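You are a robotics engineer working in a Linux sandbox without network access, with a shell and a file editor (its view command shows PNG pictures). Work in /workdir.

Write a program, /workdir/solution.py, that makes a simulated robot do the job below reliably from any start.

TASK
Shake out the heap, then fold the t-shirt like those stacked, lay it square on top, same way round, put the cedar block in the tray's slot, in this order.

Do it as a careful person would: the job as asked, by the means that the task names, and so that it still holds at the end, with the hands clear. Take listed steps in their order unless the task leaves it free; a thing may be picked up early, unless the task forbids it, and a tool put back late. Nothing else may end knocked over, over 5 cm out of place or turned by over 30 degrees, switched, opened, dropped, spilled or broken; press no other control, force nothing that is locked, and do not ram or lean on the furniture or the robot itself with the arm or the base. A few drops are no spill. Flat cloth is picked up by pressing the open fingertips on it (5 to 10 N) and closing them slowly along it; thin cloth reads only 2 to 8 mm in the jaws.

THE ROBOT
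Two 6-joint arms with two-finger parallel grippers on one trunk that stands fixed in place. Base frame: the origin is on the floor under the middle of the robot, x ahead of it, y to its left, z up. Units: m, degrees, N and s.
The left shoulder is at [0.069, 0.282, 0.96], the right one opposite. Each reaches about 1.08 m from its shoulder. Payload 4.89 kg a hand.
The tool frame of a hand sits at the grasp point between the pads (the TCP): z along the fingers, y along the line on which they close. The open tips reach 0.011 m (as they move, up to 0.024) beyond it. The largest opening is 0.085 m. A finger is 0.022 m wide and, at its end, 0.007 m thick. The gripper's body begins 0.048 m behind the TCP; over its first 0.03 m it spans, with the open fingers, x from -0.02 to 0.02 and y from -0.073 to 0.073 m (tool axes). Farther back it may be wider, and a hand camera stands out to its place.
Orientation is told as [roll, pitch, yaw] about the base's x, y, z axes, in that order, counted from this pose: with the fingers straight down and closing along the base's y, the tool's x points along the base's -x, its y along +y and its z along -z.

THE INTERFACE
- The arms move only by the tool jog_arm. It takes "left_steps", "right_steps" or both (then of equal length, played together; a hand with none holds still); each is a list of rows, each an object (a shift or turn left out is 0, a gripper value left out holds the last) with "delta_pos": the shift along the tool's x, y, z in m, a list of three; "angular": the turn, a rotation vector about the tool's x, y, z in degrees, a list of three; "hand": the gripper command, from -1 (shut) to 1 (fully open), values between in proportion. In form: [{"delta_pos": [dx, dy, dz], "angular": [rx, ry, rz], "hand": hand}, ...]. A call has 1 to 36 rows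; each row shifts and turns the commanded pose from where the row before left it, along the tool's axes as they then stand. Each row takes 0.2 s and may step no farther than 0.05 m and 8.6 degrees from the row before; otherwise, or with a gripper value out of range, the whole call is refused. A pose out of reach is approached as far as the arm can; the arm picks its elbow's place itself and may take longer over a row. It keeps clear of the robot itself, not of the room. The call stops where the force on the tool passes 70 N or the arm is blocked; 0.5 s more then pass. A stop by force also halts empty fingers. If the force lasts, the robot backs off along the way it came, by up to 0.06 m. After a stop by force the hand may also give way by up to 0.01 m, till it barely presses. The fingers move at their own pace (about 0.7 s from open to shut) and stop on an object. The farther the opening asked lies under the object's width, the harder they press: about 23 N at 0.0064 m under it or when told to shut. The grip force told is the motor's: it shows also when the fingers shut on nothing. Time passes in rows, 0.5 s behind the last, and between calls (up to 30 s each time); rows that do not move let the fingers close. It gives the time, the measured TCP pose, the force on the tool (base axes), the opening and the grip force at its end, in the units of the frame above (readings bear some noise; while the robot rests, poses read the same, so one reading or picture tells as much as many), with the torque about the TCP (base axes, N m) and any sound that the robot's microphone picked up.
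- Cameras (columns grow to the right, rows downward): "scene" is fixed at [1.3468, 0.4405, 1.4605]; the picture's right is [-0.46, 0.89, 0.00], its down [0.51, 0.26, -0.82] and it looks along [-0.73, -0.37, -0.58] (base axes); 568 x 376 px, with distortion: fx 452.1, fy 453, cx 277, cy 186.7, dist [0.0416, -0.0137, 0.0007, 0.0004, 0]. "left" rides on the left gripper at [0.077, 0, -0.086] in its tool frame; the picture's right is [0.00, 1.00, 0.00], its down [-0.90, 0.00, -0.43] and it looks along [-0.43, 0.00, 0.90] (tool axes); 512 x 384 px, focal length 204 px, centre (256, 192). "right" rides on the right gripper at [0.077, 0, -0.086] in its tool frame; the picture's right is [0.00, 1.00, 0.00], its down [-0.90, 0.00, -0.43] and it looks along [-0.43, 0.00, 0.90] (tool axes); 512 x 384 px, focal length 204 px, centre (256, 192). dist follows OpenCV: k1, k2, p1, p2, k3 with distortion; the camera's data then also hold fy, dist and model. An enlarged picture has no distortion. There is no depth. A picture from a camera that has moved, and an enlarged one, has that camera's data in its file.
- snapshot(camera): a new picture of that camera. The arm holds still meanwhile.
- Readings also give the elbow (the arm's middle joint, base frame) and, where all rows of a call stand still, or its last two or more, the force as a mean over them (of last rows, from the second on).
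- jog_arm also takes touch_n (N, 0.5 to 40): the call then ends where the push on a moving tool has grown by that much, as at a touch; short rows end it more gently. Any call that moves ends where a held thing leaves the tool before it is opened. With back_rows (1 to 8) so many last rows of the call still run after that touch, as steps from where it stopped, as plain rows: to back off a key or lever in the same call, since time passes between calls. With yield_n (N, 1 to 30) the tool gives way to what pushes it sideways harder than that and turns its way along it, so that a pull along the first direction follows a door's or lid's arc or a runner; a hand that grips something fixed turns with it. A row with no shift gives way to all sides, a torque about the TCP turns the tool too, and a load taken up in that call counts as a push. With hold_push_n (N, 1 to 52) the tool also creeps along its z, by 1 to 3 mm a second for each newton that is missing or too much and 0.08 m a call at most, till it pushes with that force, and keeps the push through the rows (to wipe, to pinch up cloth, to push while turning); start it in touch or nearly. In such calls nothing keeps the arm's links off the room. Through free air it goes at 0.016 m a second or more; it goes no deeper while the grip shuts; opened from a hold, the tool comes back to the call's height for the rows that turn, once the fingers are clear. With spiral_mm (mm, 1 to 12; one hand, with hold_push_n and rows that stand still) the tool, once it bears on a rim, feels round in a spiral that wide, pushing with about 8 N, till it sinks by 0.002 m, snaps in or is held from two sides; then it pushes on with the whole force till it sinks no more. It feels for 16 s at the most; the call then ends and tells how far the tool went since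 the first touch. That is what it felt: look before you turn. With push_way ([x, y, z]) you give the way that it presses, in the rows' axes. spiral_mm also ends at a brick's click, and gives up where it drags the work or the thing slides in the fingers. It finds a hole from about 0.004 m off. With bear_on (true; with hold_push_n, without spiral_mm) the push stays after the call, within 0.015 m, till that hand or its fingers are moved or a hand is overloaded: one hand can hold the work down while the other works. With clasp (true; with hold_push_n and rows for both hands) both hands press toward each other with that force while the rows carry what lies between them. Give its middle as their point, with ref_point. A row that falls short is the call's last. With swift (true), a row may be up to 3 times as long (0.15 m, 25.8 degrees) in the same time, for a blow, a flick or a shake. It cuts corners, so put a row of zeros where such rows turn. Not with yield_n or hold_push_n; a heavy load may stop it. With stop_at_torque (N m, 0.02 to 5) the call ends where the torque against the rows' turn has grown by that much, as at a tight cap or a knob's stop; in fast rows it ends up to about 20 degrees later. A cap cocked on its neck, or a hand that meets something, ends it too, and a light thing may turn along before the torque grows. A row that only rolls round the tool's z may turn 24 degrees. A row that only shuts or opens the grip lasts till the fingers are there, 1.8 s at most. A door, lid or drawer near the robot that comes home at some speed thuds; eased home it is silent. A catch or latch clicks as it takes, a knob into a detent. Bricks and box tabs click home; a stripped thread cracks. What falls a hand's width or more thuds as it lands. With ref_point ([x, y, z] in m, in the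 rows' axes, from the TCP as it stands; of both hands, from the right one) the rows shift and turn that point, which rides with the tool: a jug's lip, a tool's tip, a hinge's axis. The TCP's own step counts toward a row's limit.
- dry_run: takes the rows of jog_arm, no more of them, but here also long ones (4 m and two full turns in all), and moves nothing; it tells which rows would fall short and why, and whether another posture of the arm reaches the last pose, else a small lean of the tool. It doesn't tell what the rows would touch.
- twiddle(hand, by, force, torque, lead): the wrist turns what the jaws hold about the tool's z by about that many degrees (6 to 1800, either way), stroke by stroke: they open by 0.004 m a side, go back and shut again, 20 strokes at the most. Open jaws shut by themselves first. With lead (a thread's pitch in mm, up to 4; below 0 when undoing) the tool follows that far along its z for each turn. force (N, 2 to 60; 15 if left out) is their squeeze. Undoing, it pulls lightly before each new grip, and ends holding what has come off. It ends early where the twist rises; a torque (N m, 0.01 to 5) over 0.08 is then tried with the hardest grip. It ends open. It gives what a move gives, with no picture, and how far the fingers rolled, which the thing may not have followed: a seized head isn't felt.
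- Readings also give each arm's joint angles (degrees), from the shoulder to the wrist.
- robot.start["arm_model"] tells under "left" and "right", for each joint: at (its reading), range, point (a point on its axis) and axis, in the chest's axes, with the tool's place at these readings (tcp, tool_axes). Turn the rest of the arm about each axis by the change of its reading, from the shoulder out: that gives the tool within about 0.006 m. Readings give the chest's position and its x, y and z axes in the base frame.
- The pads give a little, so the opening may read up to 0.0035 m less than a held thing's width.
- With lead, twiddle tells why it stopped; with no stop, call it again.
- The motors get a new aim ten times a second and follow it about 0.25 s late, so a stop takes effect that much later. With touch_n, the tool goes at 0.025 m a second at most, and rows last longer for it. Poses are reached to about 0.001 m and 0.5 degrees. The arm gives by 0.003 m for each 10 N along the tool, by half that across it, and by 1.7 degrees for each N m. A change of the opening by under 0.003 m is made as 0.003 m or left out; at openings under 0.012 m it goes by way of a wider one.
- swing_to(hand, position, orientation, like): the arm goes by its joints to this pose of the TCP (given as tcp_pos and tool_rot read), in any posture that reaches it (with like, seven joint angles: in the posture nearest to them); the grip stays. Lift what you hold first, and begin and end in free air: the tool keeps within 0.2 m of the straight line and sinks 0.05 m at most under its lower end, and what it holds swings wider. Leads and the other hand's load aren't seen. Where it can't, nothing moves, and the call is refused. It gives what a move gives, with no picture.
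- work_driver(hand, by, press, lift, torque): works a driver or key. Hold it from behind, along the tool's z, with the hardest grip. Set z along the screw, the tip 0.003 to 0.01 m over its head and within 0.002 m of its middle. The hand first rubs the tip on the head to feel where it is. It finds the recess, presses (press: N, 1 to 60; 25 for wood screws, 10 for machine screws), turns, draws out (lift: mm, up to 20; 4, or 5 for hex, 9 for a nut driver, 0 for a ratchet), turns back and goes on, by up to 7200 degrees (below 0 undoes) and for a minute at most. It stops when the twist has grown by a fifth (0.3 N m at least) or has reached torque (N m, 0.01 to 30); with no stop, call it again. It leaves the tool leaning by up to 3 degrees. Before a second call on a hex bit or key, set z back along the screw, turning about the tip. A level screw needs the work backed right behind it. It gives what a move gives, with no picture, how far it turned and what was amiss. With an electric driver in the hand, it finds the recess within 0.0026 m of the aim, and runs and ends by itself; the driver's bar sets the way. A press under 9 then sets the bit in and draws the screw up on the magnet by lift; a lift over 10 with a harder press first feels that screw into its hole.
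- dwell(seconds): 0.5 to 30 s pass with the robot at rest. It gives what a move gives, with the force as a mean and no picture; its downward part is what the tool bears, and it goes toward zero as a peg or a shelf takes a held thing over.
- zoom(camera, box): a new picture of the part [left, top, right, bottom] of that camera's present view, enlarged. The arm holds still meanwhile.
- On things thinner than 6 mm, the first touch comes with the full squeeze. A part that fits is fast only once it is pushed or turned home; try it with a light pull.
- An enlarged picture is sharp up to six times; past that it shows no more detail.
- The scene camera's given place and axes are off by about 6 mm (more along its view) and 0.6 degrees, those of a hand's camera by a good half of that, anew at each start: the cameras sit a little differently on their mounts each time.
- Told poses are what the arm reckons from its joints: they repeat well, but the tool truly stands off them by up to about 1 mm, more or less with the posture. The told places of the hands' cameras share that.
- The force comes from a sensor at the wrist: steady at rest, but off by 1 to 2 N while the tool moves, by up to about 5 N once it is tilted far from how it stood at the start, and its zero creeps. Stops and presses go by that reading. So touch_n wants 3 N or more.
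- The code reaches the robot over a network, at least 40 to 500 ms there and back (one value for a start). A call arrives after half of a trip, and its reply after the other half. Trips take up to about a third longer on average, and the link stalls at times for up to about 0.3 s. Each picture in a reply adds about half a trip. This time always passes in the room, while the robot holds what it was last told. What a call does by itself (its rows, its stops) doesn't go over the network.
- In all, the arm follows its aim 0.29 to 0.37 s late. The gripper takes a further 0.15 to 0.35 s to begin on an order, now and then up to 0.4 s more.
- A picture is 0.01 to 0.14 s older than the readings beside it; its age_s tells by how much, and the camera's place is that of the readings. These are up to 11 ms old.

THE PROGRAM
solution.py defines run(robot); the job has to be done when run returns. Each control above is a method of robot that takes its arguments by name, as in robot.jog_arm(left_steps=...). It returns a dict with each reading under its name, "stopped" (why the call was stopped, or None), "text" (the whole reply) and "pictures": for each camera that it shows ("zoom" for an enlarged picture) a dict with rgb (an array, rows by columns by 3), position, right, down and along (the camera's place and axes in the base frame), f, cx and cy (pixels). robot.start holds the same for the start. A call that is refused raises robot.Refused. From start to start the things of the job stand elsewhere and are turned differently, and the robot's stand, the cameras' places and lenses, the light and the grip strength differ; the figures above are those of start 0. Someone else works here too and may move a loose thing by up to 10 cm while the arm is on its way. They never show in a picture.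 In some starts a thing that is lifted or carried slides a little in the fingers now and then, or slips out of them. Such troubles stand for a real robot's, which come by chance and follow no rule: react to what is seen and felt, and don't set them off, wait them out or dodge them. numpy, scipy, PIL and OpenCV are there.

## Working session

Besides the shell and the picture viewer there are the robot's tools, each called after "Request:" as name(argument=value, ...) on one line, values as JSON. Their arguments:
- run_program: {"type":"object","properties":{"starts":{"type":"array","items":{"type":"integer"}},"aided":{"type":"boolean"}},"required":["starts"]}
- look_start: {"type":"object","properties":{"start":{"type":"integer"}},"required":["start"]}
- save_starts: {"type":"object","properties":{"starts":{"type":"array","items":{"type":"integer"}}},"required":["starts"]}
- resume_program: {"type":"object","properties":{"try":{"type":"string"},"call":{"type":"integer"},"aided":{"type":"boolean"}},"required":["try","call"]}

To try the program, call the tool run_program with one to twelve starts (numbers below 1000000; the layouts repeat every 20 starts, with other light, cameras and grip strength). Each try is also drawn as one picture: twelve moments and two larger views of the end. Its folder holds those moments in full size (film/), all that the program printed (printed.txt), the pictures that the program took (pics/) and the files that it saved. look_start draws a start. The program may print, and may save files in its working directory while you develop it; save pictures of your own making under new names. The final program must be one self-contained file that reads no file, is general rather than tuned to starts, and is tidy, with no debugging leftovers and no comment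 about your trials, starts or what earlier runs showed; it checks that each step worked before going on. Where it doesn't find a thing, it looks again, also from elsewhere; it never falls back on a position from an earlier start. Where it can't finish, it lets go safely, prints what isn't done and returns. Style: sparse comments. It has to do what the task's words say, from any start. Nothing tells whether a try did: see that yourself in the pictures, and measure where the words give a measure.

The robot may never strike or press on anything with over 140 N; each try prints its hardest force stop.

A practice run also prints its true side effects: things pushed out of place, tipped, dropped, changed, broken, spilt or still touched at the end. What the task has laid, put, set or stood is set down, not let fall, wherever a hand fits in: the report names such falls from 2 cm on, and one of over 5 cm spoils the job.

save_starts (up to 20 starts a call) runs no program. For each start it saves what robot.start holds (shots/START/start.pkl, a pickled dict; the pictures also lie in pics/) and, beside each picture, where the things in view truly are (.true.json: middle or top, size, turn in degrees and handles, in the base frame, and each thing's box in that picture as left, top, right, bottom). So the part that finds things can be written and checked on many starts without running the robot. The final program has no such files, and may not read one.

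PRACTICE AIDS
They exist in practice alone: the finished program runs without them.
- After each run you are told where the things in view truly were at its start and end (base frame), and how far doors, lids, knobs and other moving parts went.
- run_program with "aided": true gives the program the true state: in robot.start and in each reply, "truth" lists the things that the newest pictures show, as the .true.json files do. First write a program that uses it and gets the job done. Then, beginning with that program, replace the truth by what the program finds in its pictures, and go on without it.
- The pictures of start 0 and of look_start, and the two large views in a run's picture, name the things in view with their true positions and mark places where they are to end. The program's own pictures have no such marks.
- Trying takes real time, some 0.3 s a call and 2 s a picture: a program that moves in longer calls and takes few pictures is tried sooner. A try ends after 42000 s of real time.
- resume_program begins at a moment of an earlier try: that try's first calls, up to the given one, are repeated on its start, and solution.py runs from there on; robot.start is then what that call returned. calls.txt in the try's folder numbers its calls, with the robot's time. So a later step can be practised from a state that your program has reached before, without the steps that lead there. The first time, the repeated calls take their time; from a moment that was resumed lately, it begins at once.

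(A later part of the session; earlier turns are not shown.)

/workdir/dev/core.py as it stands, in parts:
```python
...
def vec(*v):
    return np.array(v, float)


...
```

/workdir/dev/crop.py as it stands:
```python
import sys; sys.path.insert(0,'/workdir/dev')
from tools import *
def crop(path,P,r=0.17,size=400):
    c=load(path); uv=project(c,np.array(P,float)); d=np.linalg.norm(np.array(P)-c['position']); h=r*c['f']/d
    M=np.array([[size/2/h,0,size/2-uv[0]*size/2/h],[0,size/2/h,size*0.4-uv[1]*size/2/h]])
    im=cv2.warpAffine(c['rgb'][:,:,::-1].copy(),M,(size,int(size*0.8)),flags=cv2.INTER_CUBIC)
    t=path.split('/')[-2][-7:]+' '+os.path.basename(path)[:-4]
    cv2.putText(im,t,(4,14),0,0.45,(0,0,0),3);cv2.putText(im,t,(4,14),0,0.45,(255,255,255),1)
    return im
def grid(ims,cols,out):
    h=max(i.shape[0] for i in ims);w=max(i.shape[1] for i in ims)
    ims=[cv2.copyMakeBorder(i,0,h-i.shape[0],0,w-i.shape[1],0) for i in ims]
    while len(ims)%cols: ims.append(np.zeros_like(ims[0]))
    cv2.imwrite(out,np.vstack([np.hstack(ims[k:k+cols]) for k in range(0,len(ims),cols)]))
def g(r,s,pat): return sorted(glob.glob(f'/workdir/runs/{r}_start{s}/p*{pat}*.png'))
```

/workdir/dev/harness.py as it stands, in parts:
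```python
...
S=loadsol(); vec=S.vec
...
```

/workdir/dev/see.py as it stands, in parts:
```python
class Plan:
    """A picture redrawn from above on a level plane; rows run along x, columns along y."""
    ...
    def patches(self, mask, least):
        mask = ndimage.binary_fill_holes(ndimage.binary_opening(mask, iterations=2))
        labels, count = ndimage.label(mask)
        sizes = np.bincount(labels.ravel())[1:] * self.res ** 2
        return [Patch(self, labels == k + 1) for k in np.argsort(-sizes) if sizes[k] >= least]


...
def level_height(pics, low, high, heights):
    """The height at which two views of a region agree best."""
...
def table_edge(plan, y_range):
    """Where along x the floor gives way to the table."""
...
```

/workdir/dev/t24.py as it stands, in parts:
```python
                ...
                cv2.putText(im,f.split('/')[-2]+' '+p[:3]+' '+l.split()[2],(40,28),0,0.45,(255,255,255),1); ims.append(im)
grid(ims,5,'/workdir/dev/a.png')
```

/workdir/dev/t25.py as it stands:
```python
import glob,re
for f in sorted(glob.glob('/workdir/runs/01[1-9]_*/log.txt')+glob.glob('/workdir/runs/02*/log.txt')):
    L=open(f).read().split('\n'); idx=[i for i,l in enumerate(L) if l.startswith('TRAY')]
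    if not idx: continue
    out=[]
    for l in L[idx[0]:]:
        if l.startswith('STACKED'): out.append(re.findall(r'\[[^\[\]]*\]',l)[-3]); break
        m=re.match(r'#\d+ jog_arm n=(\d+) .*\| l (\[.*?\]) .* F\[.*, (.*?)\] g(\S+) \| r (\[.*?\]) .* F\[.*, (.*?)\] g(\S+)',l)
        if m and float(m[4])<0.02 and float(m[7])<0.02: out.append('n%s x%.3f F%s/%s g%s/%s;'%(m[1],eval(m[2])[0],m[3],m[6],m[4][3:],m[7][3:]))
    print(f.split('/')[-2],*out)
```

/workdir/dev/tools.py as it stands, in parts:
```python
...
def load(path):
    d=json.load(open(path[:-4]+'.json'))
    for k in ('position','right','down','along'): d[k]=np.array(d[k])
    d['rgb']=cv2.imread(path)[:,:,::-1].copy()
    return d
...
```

```bash
cd /workdir; for d in runs/017_*; do echo == $d $(grep -c ^STATE $d/log.txt) states; grep -E '^(TROUBLE|FOLD sides|FOLD cross|STACKED)' $d/log.txt | cut -c1-190; done; cd dev; python t25.py | grep 017
```

```text
== runs/017_start20 3 states
FOLD sides [[-0.005, -0.007, -0.008, -0.004, -0.004, -0.01], [-0.004, -0.004, -0.007, -0.007, -0.011, -0.017]]
FOLD cross [0.186, 0.176] 0.97 -0.194
STACKED [-0.095, -0.092] [0.097, 0.091] [-0.099, -0.097] [0.106, 0.098] [0.006, -0.007] [0.019, 0.0] [0.178, 0.291, 0.551, 0.341, 0.486] ([0.72, 0.364], -4.0) [0.199, 0.183]
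== runs/017_start21 3 states
FOLD sides [[-0.011, -0.011, -0.012, -0.013, -0.018, -0.02], [-0.015, -0.014, -0.013, -0.012, -0.013, -0.018]]
FOLD cross [0.183, 0.165] 0.971 1.001
STACKED [-0.093, -0.077] [0.088, 0.085] [-0.096, -0.08] [0.098, 0.091] [0.017, 0.004] [-0.0, -0.007] [0.519, 0.714, 0.558, 0.418, -0.003] ([0.727, 0.346], 7.5) [0.196, 0.18]
== runs/017_start22 0 states
== runs/017_start23 3 states
FOLD sides [[-0.006, -0.005, -0.009, -0.01, -0.01, -0.013], [-0.014, -0.012, -0.01, -0.011, -0.026, -0.03]]
FOLD cross [0.18, 0.165] 0.973 -0.566
STACKED [-0.088, -0.094] [0.098, 0.082] [-0.091, -0.099] [0.106, 0.091] [0.016, 0.004] [0.011, 0.016] [0.363, 0.35, 0.5, 0.401, 0.403] ([0.724, 0.371], -7.5) [0.195, 0.179]
== runs/017_start25 8 states
TROUBLE a hand got no good hold of the cloth
TROUBLE a hand got no good hold of the cloth
FOLD sides [[-0.009, -0.009, -0.012, -0.011, -0.012, -0.015], [-0.008, -0.009, -0.008, -0.01, -0.016, -0.017]]
FOLD cross [0.185, 0.167] 0.965 2.532
STACKED [-0.093, -0.089] [0.09, 0.084] [-0.097, -0.093] [0.103, 0.091] [0.005, -0.005] [0.001, 0.005] [0.313, 0.503, 0.738, 0.244, 0.116] ([0.738, 0.331], 3.5) [0.196, 0.18]
== runs/017_start26 4 states
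FOLD sides [[-0.004, -0.002, -0.007, -0.009, -0.013, -0.015], [-0.007, -0.005, -0.006, -0.007, -0.013, -0.019]]
FOLD cross [0.189, 0.176] 0.937 1.604
STACKED [-0.099, -0.089] [0.086, 0.087] [-0.101, -0.093] [0.094, 0.089] [0.002, 0.009] [-0.001, -0.004] [0.499, 0.489, 0.495, 0.463, -0.021] ([0.701, 0.371], 8.5) [0.197, 0.18]
== runs/017_start27 3 states
FOLD sides [[-0.006, -0.007, -0.012, -0.009, -0.014, -0.021], [-0.008, -0.007, -0.008, -0.008, -0.01, -0.019]]
FOLD cross [0.184, 0.166] 0.978 3.524
STACKED [-0.098, -0.079] [0.084, 0.087] [-0.101, -0.081] [0.096, 0.094] [0.013, -0.001] [0.008, -0.006] [0.545, 0.544, 0.665, 0.325, 0.198] ([0.741, 0.343], -1.0) [0.196, 0.18]
== runs/017_start28 4 states
FOLD sides [[-0.008, -0.008, -0.01, -0.011, -0.014, -0.02], [-0.011, -0.011, -0.011, -0.013, -0.02, -0.032]]
FOLD cross [0.184, 0.158] 0.976 -3.109
STACKED [-0.099, -0.082] [0.085, 0.077] [-0.102, -0.084] [0.098, 0.082] [0.007, 0.009] [-0.01, -0.007] [0.528, 0.801, 0.767, 0.47, -0.167] ([0.714, 0.376], -6.5) [0.196, 0.179]
== runs/017_start29 3 states
FOLD sides [[-0.007, -0.002, -0.009, -0.009, -0.016, -0.022], [-0.009, -0.008, -0.005, -0.006, -0.012, -0.022]]
FOLD cross [0.188, 0.167] 0.915 1.437
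STACKED [-0.094, -0.087] [0.09, 0.081] [-0.096, -0.089] [0.098, 0.085] [0.01, 0.002] [0.007, 0.003] [0.36, 0.48, 0.471, 0.25, 0.175] ([0.738, 0.351], 0.0) [0.194, 0.18]
== runs/017_start30 11 states
TROUBLE a hand got no good hold of the cloth
TROUBLE a hand got no good hold of the cloth
FOLD sides [[-0.005, -0.005, -0.006, -0.004, -0.009, -0.015], [-0.004, 0.005, -0.002, -0.002, -0.006, -0.012]]
FOLD cross [0.194, 0.176] 0.949 3.907
== runs/017_start36 3 states
FOLD sides [[-0.002, -0.006, -0.007, -0.007, -0.009, -0.012], [-0.011, -0.013, -0.012, -0.01, -0.008, -0.011]]
FOLD cross [0.183, 0.17] 0.976 3.114
STACKED [-0.09, -0.082] [0.093, 0.089] [-0.092, -0.086] [0.101, 0.095] [0.021, -0.0] [0.011, 0.0] [0.316, 0.477, 0.435, 0.537, 0.282] ([0.748, 0.351], -7.5) [0.195, 0.178]
== runs/017_start38 4 states
FOLD sides [[-0.014, -0.012, -0.012, -0.008, -0.009, -0.01], [0.004, 0.0, -0.004, -0.008, -0.017, -0.028]]
FOLD cross [0.187, 0.181] 0.944 -2.478
STACKED [-0.1, -0.098] [0.088, 0.087] [-0.104, -0.104] [0.1, 0.09] [0.009, 0.01] [-0.001, 0.008] [0.46, 0.426, 0.682, 0.513, 0.207] ([0.708, 0.38], -4.5) [0.199, 0.182]
017_start20 n9 x0.756 F9.4/13.8 g057/063; n23 x0.634 F5.8/-1.7 g040/061; [0.178, 0.291, 0.551, 0.341, 0.486]
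017_start21 n9 x0.761 F13.5/10.8 g072/076; n23 x0.632 F0.5/-2.3 g064/068; [0.519, 0.714, 0.558, 0.418, -0.003]
017_start23 n9 x0.767 F6.9/15.7 g063/067; n22 x0.644 F2.7/5.3 g053/053; [0.363, 0.35, 0.5, 0.401, 0.403]
017_start25 n9 x0.751 F8.0/10.0 g076/076; n23 x0.646 F3.0/5.5 g069/064; [0.313, 0.503, 0.738, 0.244, 0.116]
017_start26 n9 x0.765 F7.2/14.9 g071/071; n23 x0.605 F2.7/0.1 g068/068; [0.499, 0.489, 0.495, 0.463, -0.021]
017_start27 n9 x0.771 F14.0/8.1 g084/072; n23 x0.653 F1.5/3.9 g076/067; [0.545, 0.544, 0.665, 0.325, 0.198]
017_start28 n9 x0.768 F13.6/13.4 g073/075; n22 x0.631 F0.8/4.1 g065/068; [0.528, 0.801, 0.767, 0.47, -0.167]
017_start29 n9 x0.756 F13.5/10.6 g071/071; n22 x0.650 F-0.6/2.4 g065/065; [0.36, 0.48, 0.471, 0.25, 0.175]
017_start30 n9 x0.749 F12.7/12.0 g072/072;
017_start36 n9 x0.772 F12.7/11.5 g072/080; n23 x0.668 F0.0/0.4 g065/065; [0.316, 0.477, 0.435, 0.537, 0.282]
017_start38 n9 x0.769 F12.8/12.1 g064/072; n22 x0.622 F-1.3/1.9 g060/068; [0.46, 0.426, 0.682, 0.513, 0.207]
```

```bash
cd /workdir/dev; cut -c1-200 ../runs/017_start22/log.txt; cat > t26.py <<'E'
from harness import *
from crop import grid,g
fs=g('017',22,'look'); pics=[load(f) for f in fs]
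z=S.level_height(pics[:2],(0.62,-0.35),(0.92,0.35),np.arange(0.7,1.0,0.005)); print('table',z)
ims=[]
for pic in pics:
    plan=S.Plan(pic,z); e=S.table_edge(plan,(-0.2,0.4))
    near=plan.seen&(plan.xy[...,0]>e)&(plan.xy[...,0]<e+0.4)
    m=near&(np.linalg.norm(plan.tint,axis=-1)>0.3)
    print(e,[(t.middle,round(t.area,4),t.tint) for t in plan.patches(m,0.004)], 'pile tint',plan.tint[tuple(((vec(0.77,0.6)-plan.low)/plan.res).astype(int))])
    ims+=[pic['rgb'][:,:,::-1].copy(),cv2.resize(np.dstack([m*255,plan.seen*90,np.clip(np.linalg.norm(plan.tint,axis=-1)*400,0,255)]).astype(np.uint8)[::-1,::-1],(512,254))]
grid(ims,4,'/workdir/dev/a.png')
E
python t26.py; grep -h ^survey ../runs/01[1-7]*/log.txt | cut -c1-75
```

```text
#1 jog_arm n=3 t=1.7 real=6  {'swift': True} | l [0.72, 0.121, 1.25] [0, -5, -5] F[-0.5, 0.2, -0.1] g0.0851 | r [0.6, -0.25, 1.18] [0, -10, 20] F[1.2, 0.9, -0.1] g0.0851
   #2 pic p01_look_left
   #3 pic p02_look_right
#4 jog_arm n=3 t=4.7 real=11  {'swift': True} | l [0.742, 0.348, 1.251] [0, 0, 0] F[-0.4, 0.1, -0.3] g0.0851
   #5 pic p03_look_left
#6 jog_arm n=2 t=6.5 real=6  {'swift': True} | r [0.74, -0.35, 1.248] [0, 0, 0] F[0.6, 0.4, -0.6] g0.0851
   #7 pic p04_look_right
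#8 jog_arm n=3 t=9.8 real=12   | l [0.742, 0.35, 1.251] [0, 0, 0] F[-0.3, -0.6, -0.6] g0.0505 | r [0.74, -0.35, 1.25] [0, 0, 0] F[0.6, 1.0, -0.1] g0.0505
#9 jog_arm n=3 t=12.0 real=10  {'swift': True} | l [0.721, 0.121, 1.248] [0, -5, -5] F[-0.2, -0.3, -0.1] g0.0851 | r [0.6, -0.25, 1.18] [0, -10, 20] F[0.1, 1.0, 0.2] g0.0851
table 0.8500000000000001
0.6020000000000002 [(array([0.827, 0.064]), 0.0229, array([ 0.247, -0.567], dtype=float32)), (array([ 0.816, -0.509]), 0.0065, array([-0.123,  0.337], dtype=float32))] pile tint [-0.193 -0.025]
0.5920000000000002 [(array([0.83 , 0.076]), 0.0187, array([ 0.2  , -0.561], dtype=float32))] pile tint [-0.271 -0.112]
0.6000000000000002 [(array([0.823, 0.055]), 0.0241, array([ 0.215, -0.575], dtype=float32))] pile tint [-0.264 -0.081]
0.6020000000000002 [(array([0.842, 0.101]), 0.031, array([ 0.14 , -0.598], dtype=float32))] pile tint [ 0.002 -0.001]
survey 0.849 0.608 [0.10100000351667404, -0.5740000009536743] [-0.352999985
survey 0.85 0.602 [0.07999999821186066, -0.597000002861023] [-0.40299999713
survey 0.85 0.606 [0.10599999874830246, -0.6169999837875366] [-0.3560000061
survey 0.85 0.602 [0.1080000028014183, -0.5630000233650208] [-0.36199998855
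survey 0.85 0.604 [0.0989999994635582, -0.5989999771118164] [-0.38600000739
survey 0.85 0.604 [0.08500000089406967, -0.5799999833106995] [-0.4070000052
survey 0.85 0.6 [0.09700000286102295, -0.5770000219345093] [-0.370000004768
survey 0.85 0.604 [0.08799999952316284, -0.6190000176429749] [-0.3919999897
survey 0.85 0.606 [0.08799999952316284, -0.628000020980835] [-0.39399999380
survey 0.849 0.598 [0.07800000160932541, -0.6119999885559082] [-0.421000003
survey 0.85 0.6 [0.11699999868869781, -0.574999988079071] [-0.3659999966621
survey 0.849 0.598 [0.08500000089406967, -0.5860000252723694] [-0.405000001
survey 0.85 0.604 [0.08399999886751175, -0.5789999961853027] [-0.4059999883
survey 0.849 0.6 [0.09700000286102295, -0.6259999871253967] [-0.42199999094
survey 0.85 0.6 [0.11699999868869781, -0.5590000152587891] [-0.319000005722
survey 0.85 0.6 [0.09000000357627869, -0.5600000023841858] [-0.407999992370
survey 0.85 0.602 [0.08699999749660492, -0.5809999704360962] [-0.4079999923
survey 0.85 0.604 [0.09399999678134918, -0.6320000290870667] [-0.4149999916
survey 0.849 0.608 [0.10100000351667404, -0.5690000057220459] [-0.354000002
survey 0.85 0.602 [0.10700000077486038, -0.5669999718666077] [-0.3630000054
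survey 0.85 0.604 [0.09799999743700027, -0.5979999899864197] [-0.3860000073
survey 0.85 0.606 [0.0860000029206276, -0.5799999833106995] [-0.40700000524
survey 0.85 0.6 [0.0729999989271164, -0.6029999852180481] [-0.4120000004768
survey 0.849 0.598 [0.08500000089406967, -0.5860000252723694] [-0.405000001
survey 0.849 0.604 [0.15299999713897705, -0.5899999737739563] [-0.321999996
survey 0.85 0.604 [0.08299999684095383, -0.5730000138282776] [-0.375, -0.03
survey 0.85 0.6 [0.09700000286102295, -0.5929999947547913] [-0.368000000715
survey 0.85 0.602 [0.08399999886751175, -0.6179999709129333] [-0.3959999978
survey 0.85 0.61 [0.14900000393390656, -0.6019999980926514] [-0.31700000166
survey 0.849 0.6 [0.09300000220537186, -0.628000020980835] [-0.412000000476
survey 0.85 0.6 [0.11500000208616257, -0.5870000123977661] [-0.351000010967
survey 0.85 0.602 [0.0860000029206276, -0.6039999723434448] [-0.40500000119
survey 0.85 0.604 [0.0860000029206276, -0.593999981880188] [-0.405999988317
survey 0.849 0.598 [0.09399999678134918, -0.5619999766349792] [-0.414000004
survey 0.851 0.598 [0.08399999886751175, -0.5759999752044678] [-0.407000005
survey 0.85 0.6 [0.0949999988079071, -0.6389999985694885] [-0.4000000059604
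survey 0.85 0.6 [0.10000000149011612, -0.5600000023841858] [-0.351999998092
survey 0.85 0.602 [0.11699999868869781, -0.593999981880188] [-0.38800001144
survey 0.851 0.6 [0.08399999886751175, -0.6209999918937683] [-0.40999999642
survey 0.85 0.604 [0.0949999988079071, -0.6179999709129333] [-0.41699999570
survey 0.85 0.6 [0.08799999952316284, -0.5799999833106995] [-0.416999995708
```

View /workdir/dev/a.png

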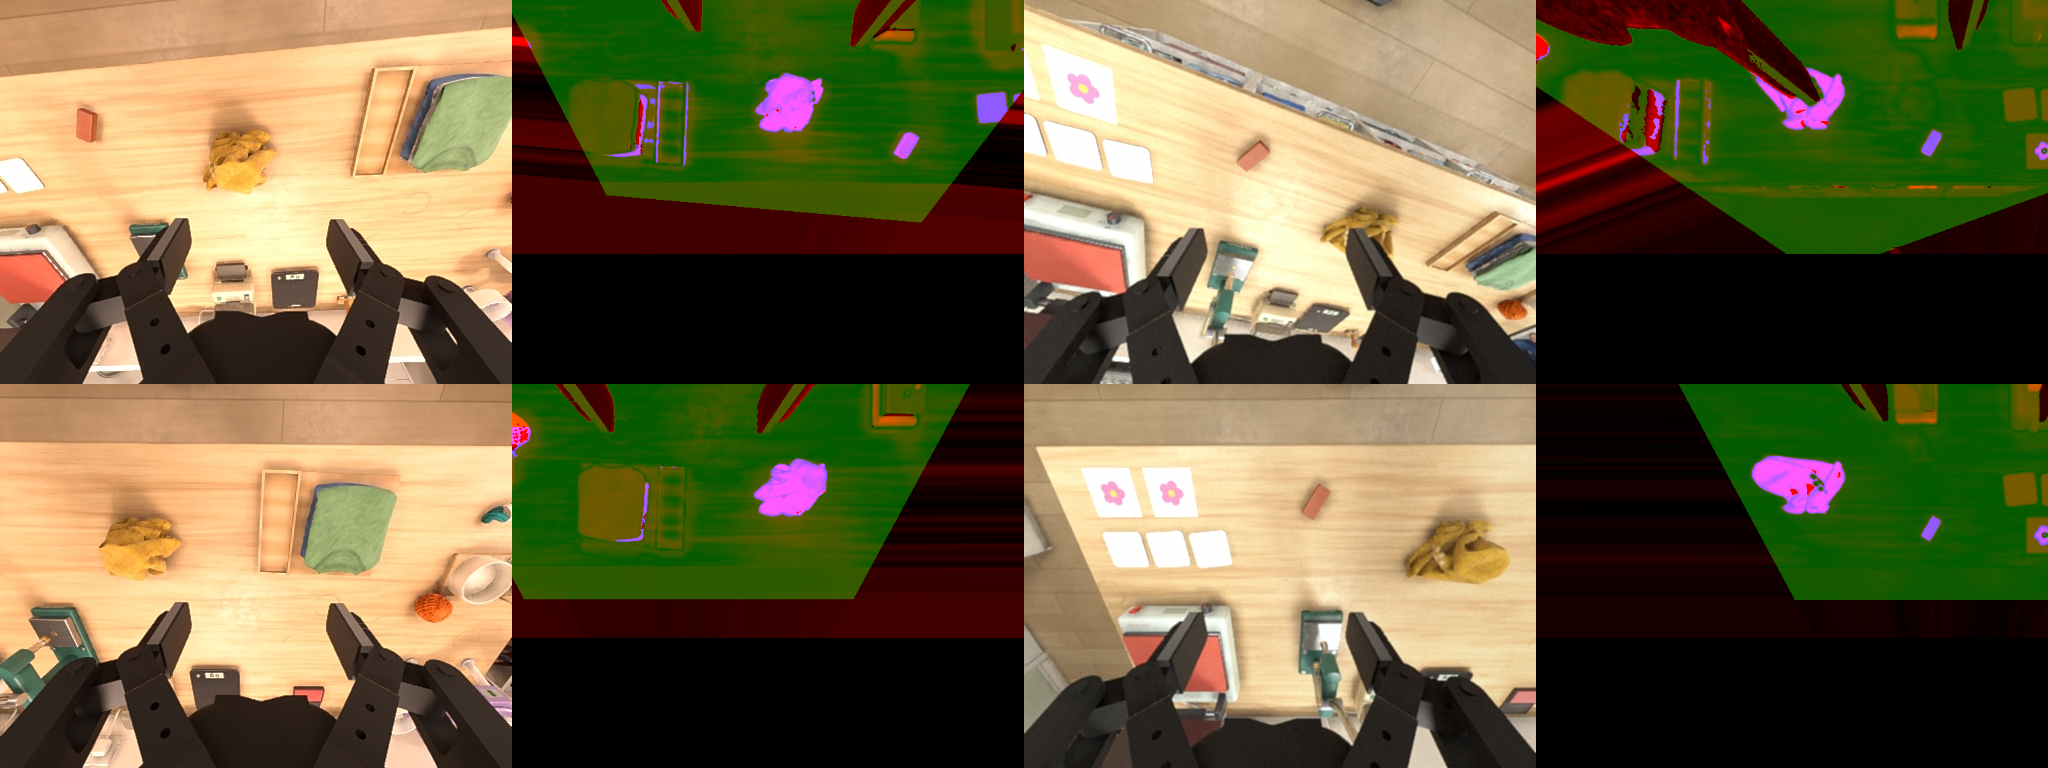

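```bash
cd /workdir/dev; wc -l core.py see.py job.py; cat see.py
```

```text
  249 core.py
  306 see.py
  725 job.py
 1280 total


class Plan:
    """A picture redrawn from above on a level plane; rows run along x, columns along y."""

    def __init__(self, pic, z, low=(0.4, -0.6), high=(1.12, 0.85), res=0.002):
        self.low, self.res, self.eye = vec(*low), res, vec(*pic['position'])
        self.xy = np.stack(np.meshgrid(*(np.arange(a, b, res) for a, b in zip(low, high)), indexing='ij'), -1)
        rays = np.dstack([self.xy, np.full(self.xy.shape[:2], z)]) - self.eye
        depth = np.maximum(rays @ vec(*pic['along']), 1e-3)
        u = pic['cx'] - 0.5 + pic['f'] * (rays @ vec(*pic['right'])) / depth
        v = pic['cy'] - 0.5 + pic['f'] * (rays @ vec(*pic['down'])) / depth
        rgb = pic['rgb'].astype(np.float32)
        logs = np.log(cv2.remap(rgb, u.astype(np.float32), v.astype(np.float32), cv2.INTER_LINEAR,
                                borderMode=cv2.BORDER_REPLICATE) + 4)
        self.pictured = (u > 0) & (v > 0) & (u < rgb.shape[1] - 1) & (v < rgb.shape[0] - 1)
        self.light = logs[..., 1]
        hue = cv2.GaussianBlur(logs[..., ::2] - logs[..., 1:2], (0, 0), 0.8)
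        bright = self.pictured & (self.light >= np.median(self.light[self.pictured]))
        self.tint = hue - np.median(hue[bright], axis=0)
        self.seen = self.pictured & (self.light > np.median(self.light[bright]) - 1.1)

    def read(self, image, points):
        cells = np.moveaxis((np.asarray(points) - self.low) / self.res, -1, 0)
        return ndimage.map_coordinates(image, cells, order=1, mode='nearest')

    def share(self, tint):
        """How much of this tint each cell has: 0 on the bare table, 1 on the thing."""
        return self.tint @ tint / (tint @ tint)

    def like(self, tint):
        share = self.share(tint)
        stray = np.linalg.norm(self.tint - share[..., None] * tint, axis=-1)
        return self.pictured & (share > 0.5) & (stray < 0.1 + 0.3 * share * np.linalg.norm(tint))

    def patches(self, mask, least):
        mask = ndimage.binary_fill_holes(ndimage.binary_opening(mask, iterations=2))
        labels, count = ndimage.label(mask)
        sizes = np.bincount(labels.ravel())[1:] * self.res ** 2
        return [Patch(self, labels == k + 1) for k in np.argsort(-sizes) if sizes[k] >= least]


class Patch:
    """One connected region of a plan."""

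    def __init__(self, plan, mask):
        self.plan, self.mask = plan, mask
        self.points = plan.xy[mask]
        self.area = len(self.points) * plan.res ** 2
        self.middle = self.points.mean(0)
        self.tint = np.median(plan.tint[mask], axis=0)
        rim = max(cv2.findContours(mask.astype(np.uint8), cv2.RETR_EXTERNAL, cv2.CHAIN_APPROX_NONE)[0], key=len)
        self.rim = plan.low + rim[:, 0, ::-1] * plan.res
        self._field = None

    def outside(self, points):
        """Signed distance from the outline, negative within."""
        if self._field is None:
            self._field = signed_distance(self.mask) * self.plan.res
        return lookup(self._field, (points - self.plan.low) / self.plan.res)

    def box(self):
        """Middle, size and turn of the rectangle that fits best; the turn lies within 45 degrees of x."""
        def fit(turn):
            low, high = np.percentile(self.rim @ axes(turn), [8, 92], axis=0)
            local = self.rim @ axes(turn)
            return np.minimum(np.abs(np.maximum(low - local, local - high).max(1)), 0.008).mean(), low, high

        turn = min(np.arange(-45, 45, 0.5), key=lambda t: fit(t)[0])
        _, low, high = fit(turn)
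        return axes(turn) @ (low + high) / 2, high - low + self.plan.res, turn

    def extent(self, frame):
        """Lowest and highest coordinates of the patch in this frame."""
        return np.percentile(self.points @ frame, [0.3, 99.7], axis=0)

    def edge(self, point, out, span=0.04):
        """The outermost point of the patch on the line through this point."""
        line = point + np.arange(-span, span, 0.001)[:, None] * out
        within = np.flatnonzero(self.outside(line) < 0)
        if not len(within):
            raise Trouble('an edge of the cloth is not where it was expected')
        return line[within[-1]]

    def ends(self):
        hull = cv2.convexHull(self.rim.astype(np.float32))[:, 0].astype(float)
        spans = np.linalg.norm(hull[:, None] - hull[None], axis=-1)
        return [hull[k] for k in np.unravel_index(spans.argmax(), spans.shape)]

    def other_ends(self):
        """For a shirt that lies folded corner to corner: its apex and the end that makes a pair with it,
        the far one if they can be the two cuffs, else the near one."""
        a, b = self.ends()
        apex = self.rim[np.argmax(np.abs((self.rim - (a + b) / 2) @ axes(heading(b - a))) @ (1, 2.5))]
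        near, far = sorted((a, b), key=lambda end: math.dist(end, apex))
        return [apex, far if math.dist(far, apex) > 0.37 or math.dist(near, apex) < 0.2 else near]

    def deepest(self):
        return self.points[np.argmin(self.outside(self.points))]

    def inward(self, tip, depth):
        """A point that lies so far inside a tip of the outline."""
        near = self.points[np.linalg.norm(self.points - tip, axis=1) < 0.04]
        return tip + depth * unit(near.mean(0) - tip)


def signed_distance(mask):
    return np.where(mask, 0.5 - ndimage.distance_transform_edt(mask), ndimage.distance_transform_edt(~mask) - 0.5)


def lookup(field, cells):
    i = np.clip(cells[..., 0] + 0.5, 0, field.shape[0] - 1).astype(int)
    j = np.clip(cells[..., 1] + 0.5, 0, field.shape[1] - 1).astype(int)
    return field[i, j]


def level_height(pics, low, high, heights):
    """The height at which two views of a region agree best."""
    def agreement(z):
        plans = [Plan(p, z, low, high, 0.004) for p in pics]
        seen = plans[0].seen & plans[1].seen
        a, b = ((cv2.GaussianBlur(p.light, (0, 0), 1) - cv2.GaussianBlur(p.light, (0, 0), 4))[seen] for p in plans)
        a, b = np.clip(a, -0.04, 0.04), np.clip(b, -0.04, 0.04)
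        return a @ b / (np.linalg.norm(a) * np.linalg.norm(b) + 1e-9)

    return max(heights, key=agreement)


class Tee:
    """The flat shirt's outline in its own frame: down from the top of the collar, and across."""
    LENGTH, HALF = 0.385, 0.141
    SIDE_LINE = np.array([(0.02, 0), (0.015, 0.028), (0, 0.047), (0.041, 0.122), (0.107, 0.227), (0.178, 0.171),
                          (0.162, HALF), (LENGTH, HALF), (LENGTH, 0)])
    OUTLINE = np.vstack([SIDE_LINE, SIDE_LINE[-2:0:-1] * (1, -1)])
    MIDDLE, PRINT = vec(0.19, 0), vec(0.12, 0)
    COLLAR, SHOULDERS, CUFFS, SIDES, FLANKS, HEM = (np.array([(u, v), (u, -v)]) for u, v in (
        (0.004, 0.047), (0.035, 0.11), (0.107, 0.227), (0.27, HALF), (0.34, HALF), (LENGTH, HALF)))
    CORNER, RES = vec(-0.2, -0.4), 0.002

    def __init__(self):
        mask = np.zeros((400, 400), np.uint8)
        cv2.fillPoly(mask, [np.round((self.OUTLINE - self.CORNER)[:, ::-1] / self.RES * 16).astype(np.int32)], 1, shift=4)
        self.field = signed_distance(mask > 0) * self.RES + self.RES / 2
        legs = zip(self.OUTLINE, np.roll(self.OUTLINE, -1, 0))
        self.rim = np.vstack([np.linspace(a, b, 1 + int(np.linalg.norm(b - a) / 0.03), endpoint=False) for a, b in legs])
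        self.weight = np.where(np.abs(self.rim[:, 1]) > self.HALF + 0.005, 0.3, 1.0)

    def outside(self, local):
        return lookup(self.field, (local - self.CORNER) / self.RES)

    def misfit(self, patch, rim, guesses):
        """guesses: rows of middle x, y, turn, and a fold line as its normal's angle and its offset from the patch's middle."""
        x, y, turn, angle, offset = (guesses[:, k, None] for k in range(5))
        c, s = np.cos(turn), np.sin(turn)
        normal = np.stack([np.cos(angle), np.sin(angle)], -1)

        def beyond(p):
            return ((p - patch.middle) * normal).sum(-1) - offset

        def local(p):
            dx, dy = p[..., 0] - x, p[..., 1] - y
            return np.stack([c * dx + s * dy, c * dy - s * dx], -1) + self.MIDDLE

        past = beyond(rim[None])
        mirrored = rim - 2 * (past[..., None] - 0.005) * normal
        seen = np.maximum(np.minimum(self.outside(local(rim[None])), self.outside(local(mirrored))), past)
        u, v = (self.rim - self.MIDDLE).T
        own = np.stack([x + c * u - s * v, y + s * u + c * v], -1)
        past = beyond(own)
        own = own - (np.maximum(past, 0) + np.maximum(past - 0.01, 0))[..., None] * normal
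        return (np.minimum(np.abs(seen), 0.025).mean(1)
                + np.clip(patch.outside(own), 0, 0.025) @ self.weight / self.weight.sum())

    def fit(self, patch):
        """The best way to explain a patch as this shirt, flat or folded once."""
        rng = np.random.default_rng(0)
        coarse, fine = (patch.rim[np.linspace(0, len(patch.rim) - 1, n).astype(int)] for n in (40, 120))
        hull = cv2.approxPolyDP(cv2.convexHull(patch.rim.astype(np.float32)), 0.012, True)[:, 0]
        folds = [(0.0, 1.0)]
        for a, b in zip(hull, np.roll(hull, -1, 0)):
            if np.linalg.norm(b - a) > 0.16:
                normal = unit([b[1] - a[1], a[0] - b[0]])
                normal *= np.sign((a - patch.middle) @ normal)
                folds.append((math.atan2(normal[1], normal[0]), (a - patch.middle) @ normal))
        steps = np.arange(-0.12, 0.121, 0.02)
        grid = np.stack(np.meshgrid(steps, steps, np.radians(np.arange(0, 360, 10))), -1).reshape(-1, 3) + at(patch.middle, 0)
        results = []
        for fold in folds:
            guesses = np.hstack([grid, np.tile(fold, (len(grid), 1))])
            costs = self.misfit(patch, coarse, guesses)
            for _ in range(3):
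                best, spread = guesses[costs.argmin()], vec(0.012, 0.012, 0.08, 0.04, 0.008)
                costs[np.cos(guesses[:, 2] - best[2]) > 0.9] = 1
                for _ in range(10):
                    tries = best + spread * rng.standard_normal((80, 5))
                    best = tries[np.argsort(self.misfit(patch, fine, tries))[:8]].mean(0)
                    spread = spread * 0.72
                results.append(Lie(self, patch, best, self.misfit(patch, fine, best[None])[0], fold[1] == 1))
        flat = [lie for lie in results if lie.flat and lie.misfit < 0.011 and lie.off(self.HEM, self.SHOULDERS, self.SIDES) < 0.016]
        best = min(flat or [lie for lie in results if not lie.flat] or results, key=lambda lie: lie.misfit)
        return best if best.misfit < 0.011 else next(self.lower_bodies(patch, hull), best)

    def lower_bodies(self, patch, hull):
        """Lies that explain only a flat lower body, for a shirt with crumpled shoulders."""
        for a, b in itertools.permutations(hull, 2):
            down = unit([b[1] - a[1], a[0] - b[0]])
            if abs(np.linalg.norm(b - a) - 2 * self.HALF) < 0.02 and (a - patch.middle) @ down > 0.1:
                middle = (a + b) / 2 - (self.LENGTH - self.MIDDLE[0]) * down
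                lie = Lie(self, patch, vec(*middle, math.radians(heading(down)), 0, 1), 0.01, True)
                if lie.off(self.HEM, self.FLANKS) < 0.016 and lie.off(self.SIDES) < 0.028:
                    yield lie


class Lie:
    """How the shirt lies: its frame on the table and the one fold that it may have."""

    def __init__(self, tee, patch, guess, misfit, flat):
        self.tee, self.patch, self.misfit, self.flat = tee, patch, misfit, flat
        self.frame = axes(math.degrees(guess[2]))
        self.origin = guess[:2] - self.frame @ tee.MIDDLE
        self.normal = vec(math.cos(guess[3]), math.sin(guess[3]))
        self.offset = guess[4] + patch.middle @ self.normal

    def past(self, points):
        return points @ self.normal - self.offset

    def mirror(self, points):
        return points - 2 * (self.past(points)[..., None] - 0.005) * self.normal

    def place(self, own):
        """Where points of the shirt's own frame lie."""
        points = self.origin + np.asarray(own) @ self.frame.T
        return np.where(self.past(points)[..., None] > 0.005, self.mirror(points), points)

    def own(self, points):
        return (points - self.origin) @ self.frame

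    def off(self, *own):
        """How far these points of the outline lie from the outline that is seen, at most."""
        return np.abs(self.patch.outside(self.place(np.vstack(own)))).max()

    def single(self, own):
        """Whether these points have no other part of the shirt over or under them."""
        points = self.place(own)
        twin = np.maximum(self.tee.outside(self.own(points)), self.tee.outside(self.own(self.mirror(points))))
        return ((twin > 0.012) & (self.past(points) < -0.015)).all()

    def free(self, own):
        return self.misfit < 0.011 and (self.patch.area > 0.1 or self.single(own)) and self.off(own) < 0.018

    def unfolded(self, *own):
        """Whether these points of the outline show where they would on a flat shirt."""
        points = self.origin + np.vstack(own) @ self.frame.T
        return self.past(points).max() < 0.005 and np.abs(self.patch.outside(points)).max() < 0.014

    def front_up(self, tint):
        """Whether the body lies front up, going by the print on the chest; None if that is covered."""
        steps = np.arange(-0.028, 0.03, 0.004)
        points = self.place(self.tee.PRINT + np.array(list(itertools.product(steps, steps))))
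        points = points[self.past(points) < -0.012]
        shows = (self.patch.plan.read(self.patch.plan.share(tint), points) < 0.45).sum() > 0.2 * len(points)
        if self.past(self.origin + self.frame @ self.tee.PRINT) > 0:
            return not shows
        return bool(shows) if shows or self.single(self.tee.PRINT[None]) else None


def table_edge(plan, y_range):
    """Where along x the floor gives way to the table."""
    columns = (plan.xy[0, :, 1] > y_range[0]) & (plan.xy[0, :, 1] < y_range[1])
    cues = np.dstack([plan.light, 2 * plan.tint])[:, columns]
    steps = np.linalg.norm(np.median(cues[6:] - cues[:-6], axis=1), axis=-1)
    rows = plan.xy[3:-3, 0, 0]
    return rows[np.argmax(ndimage.gaussian_filter1d(steps, 1.5) * (rows < 0.72))]


def find_slot(plan, middle, turn, sideways):
    """The walled slot at one of these offsets beside a point: its middle, its turn and how clearly it shows."""
    half = SLOT / 2 + WALL / 2
    along, across = np.linspace(-0.9, 0.9, 25) * half[0], np.linspace(-0.7, 0.7, 6) * half[1]
    sides = [(np.c_[along, np.full(25, s * half[1])], vec(0, s), 1.0) for s in (1, -1)]
    sides += [(np.c_[np.full(6, s * half[0]), across], vec(s, 0), 0.5) for s in (1, -1)]

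    def contrast(centres, angle):
        frame, total = axes(angle), 0
        for line, out, weight in sides:
            top, inner, outer = (plan.read(plan.light, centres[:, None] + (line + d * out) @ frame.T) for d in (0, -0.006, 0.006))
            total = total + weight * np.clip(2 * top - inner - outer, -0.3, 0.4).mean(1)
        return total / 3

    offsets = np.array([(u, v) for u in np.arange(-0.03, 0.031, 0.003) for v in sideways])
    centres = middle + offsets @ axes(turn).T
    scores = {angle: contrast(centres, angle) for angle in turn + np.arange(-7, 7.1, 1)}
    angle = max(scores, key=lambda a: scores[a].max())
    return centres[scores[angle].argmax()], angle, scores[angle].max()


def find_block(plan):
    """Middle and heading of the small red-brown block, or None."""
    mask = (plan.tint[..., 0] > 0.18) & (np.abs(plan.tint[..., 1]) < 0.2) & plan.seen
    found = []
    for patch in plan.patches(mask, 0.0012):
        middle, size, turn = patch.box()
        error = np.abs(np.sort(size)[::-1] - BLOCK[:2]).sum()
        if error < 0.03 and patch.area > 0.75 * size.prod():
            found.append((error, middle, turn + (90 if size[1] > size[0] else 0)))
    return min(found, key=lambda f: f[0])[1:] if found else None
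```

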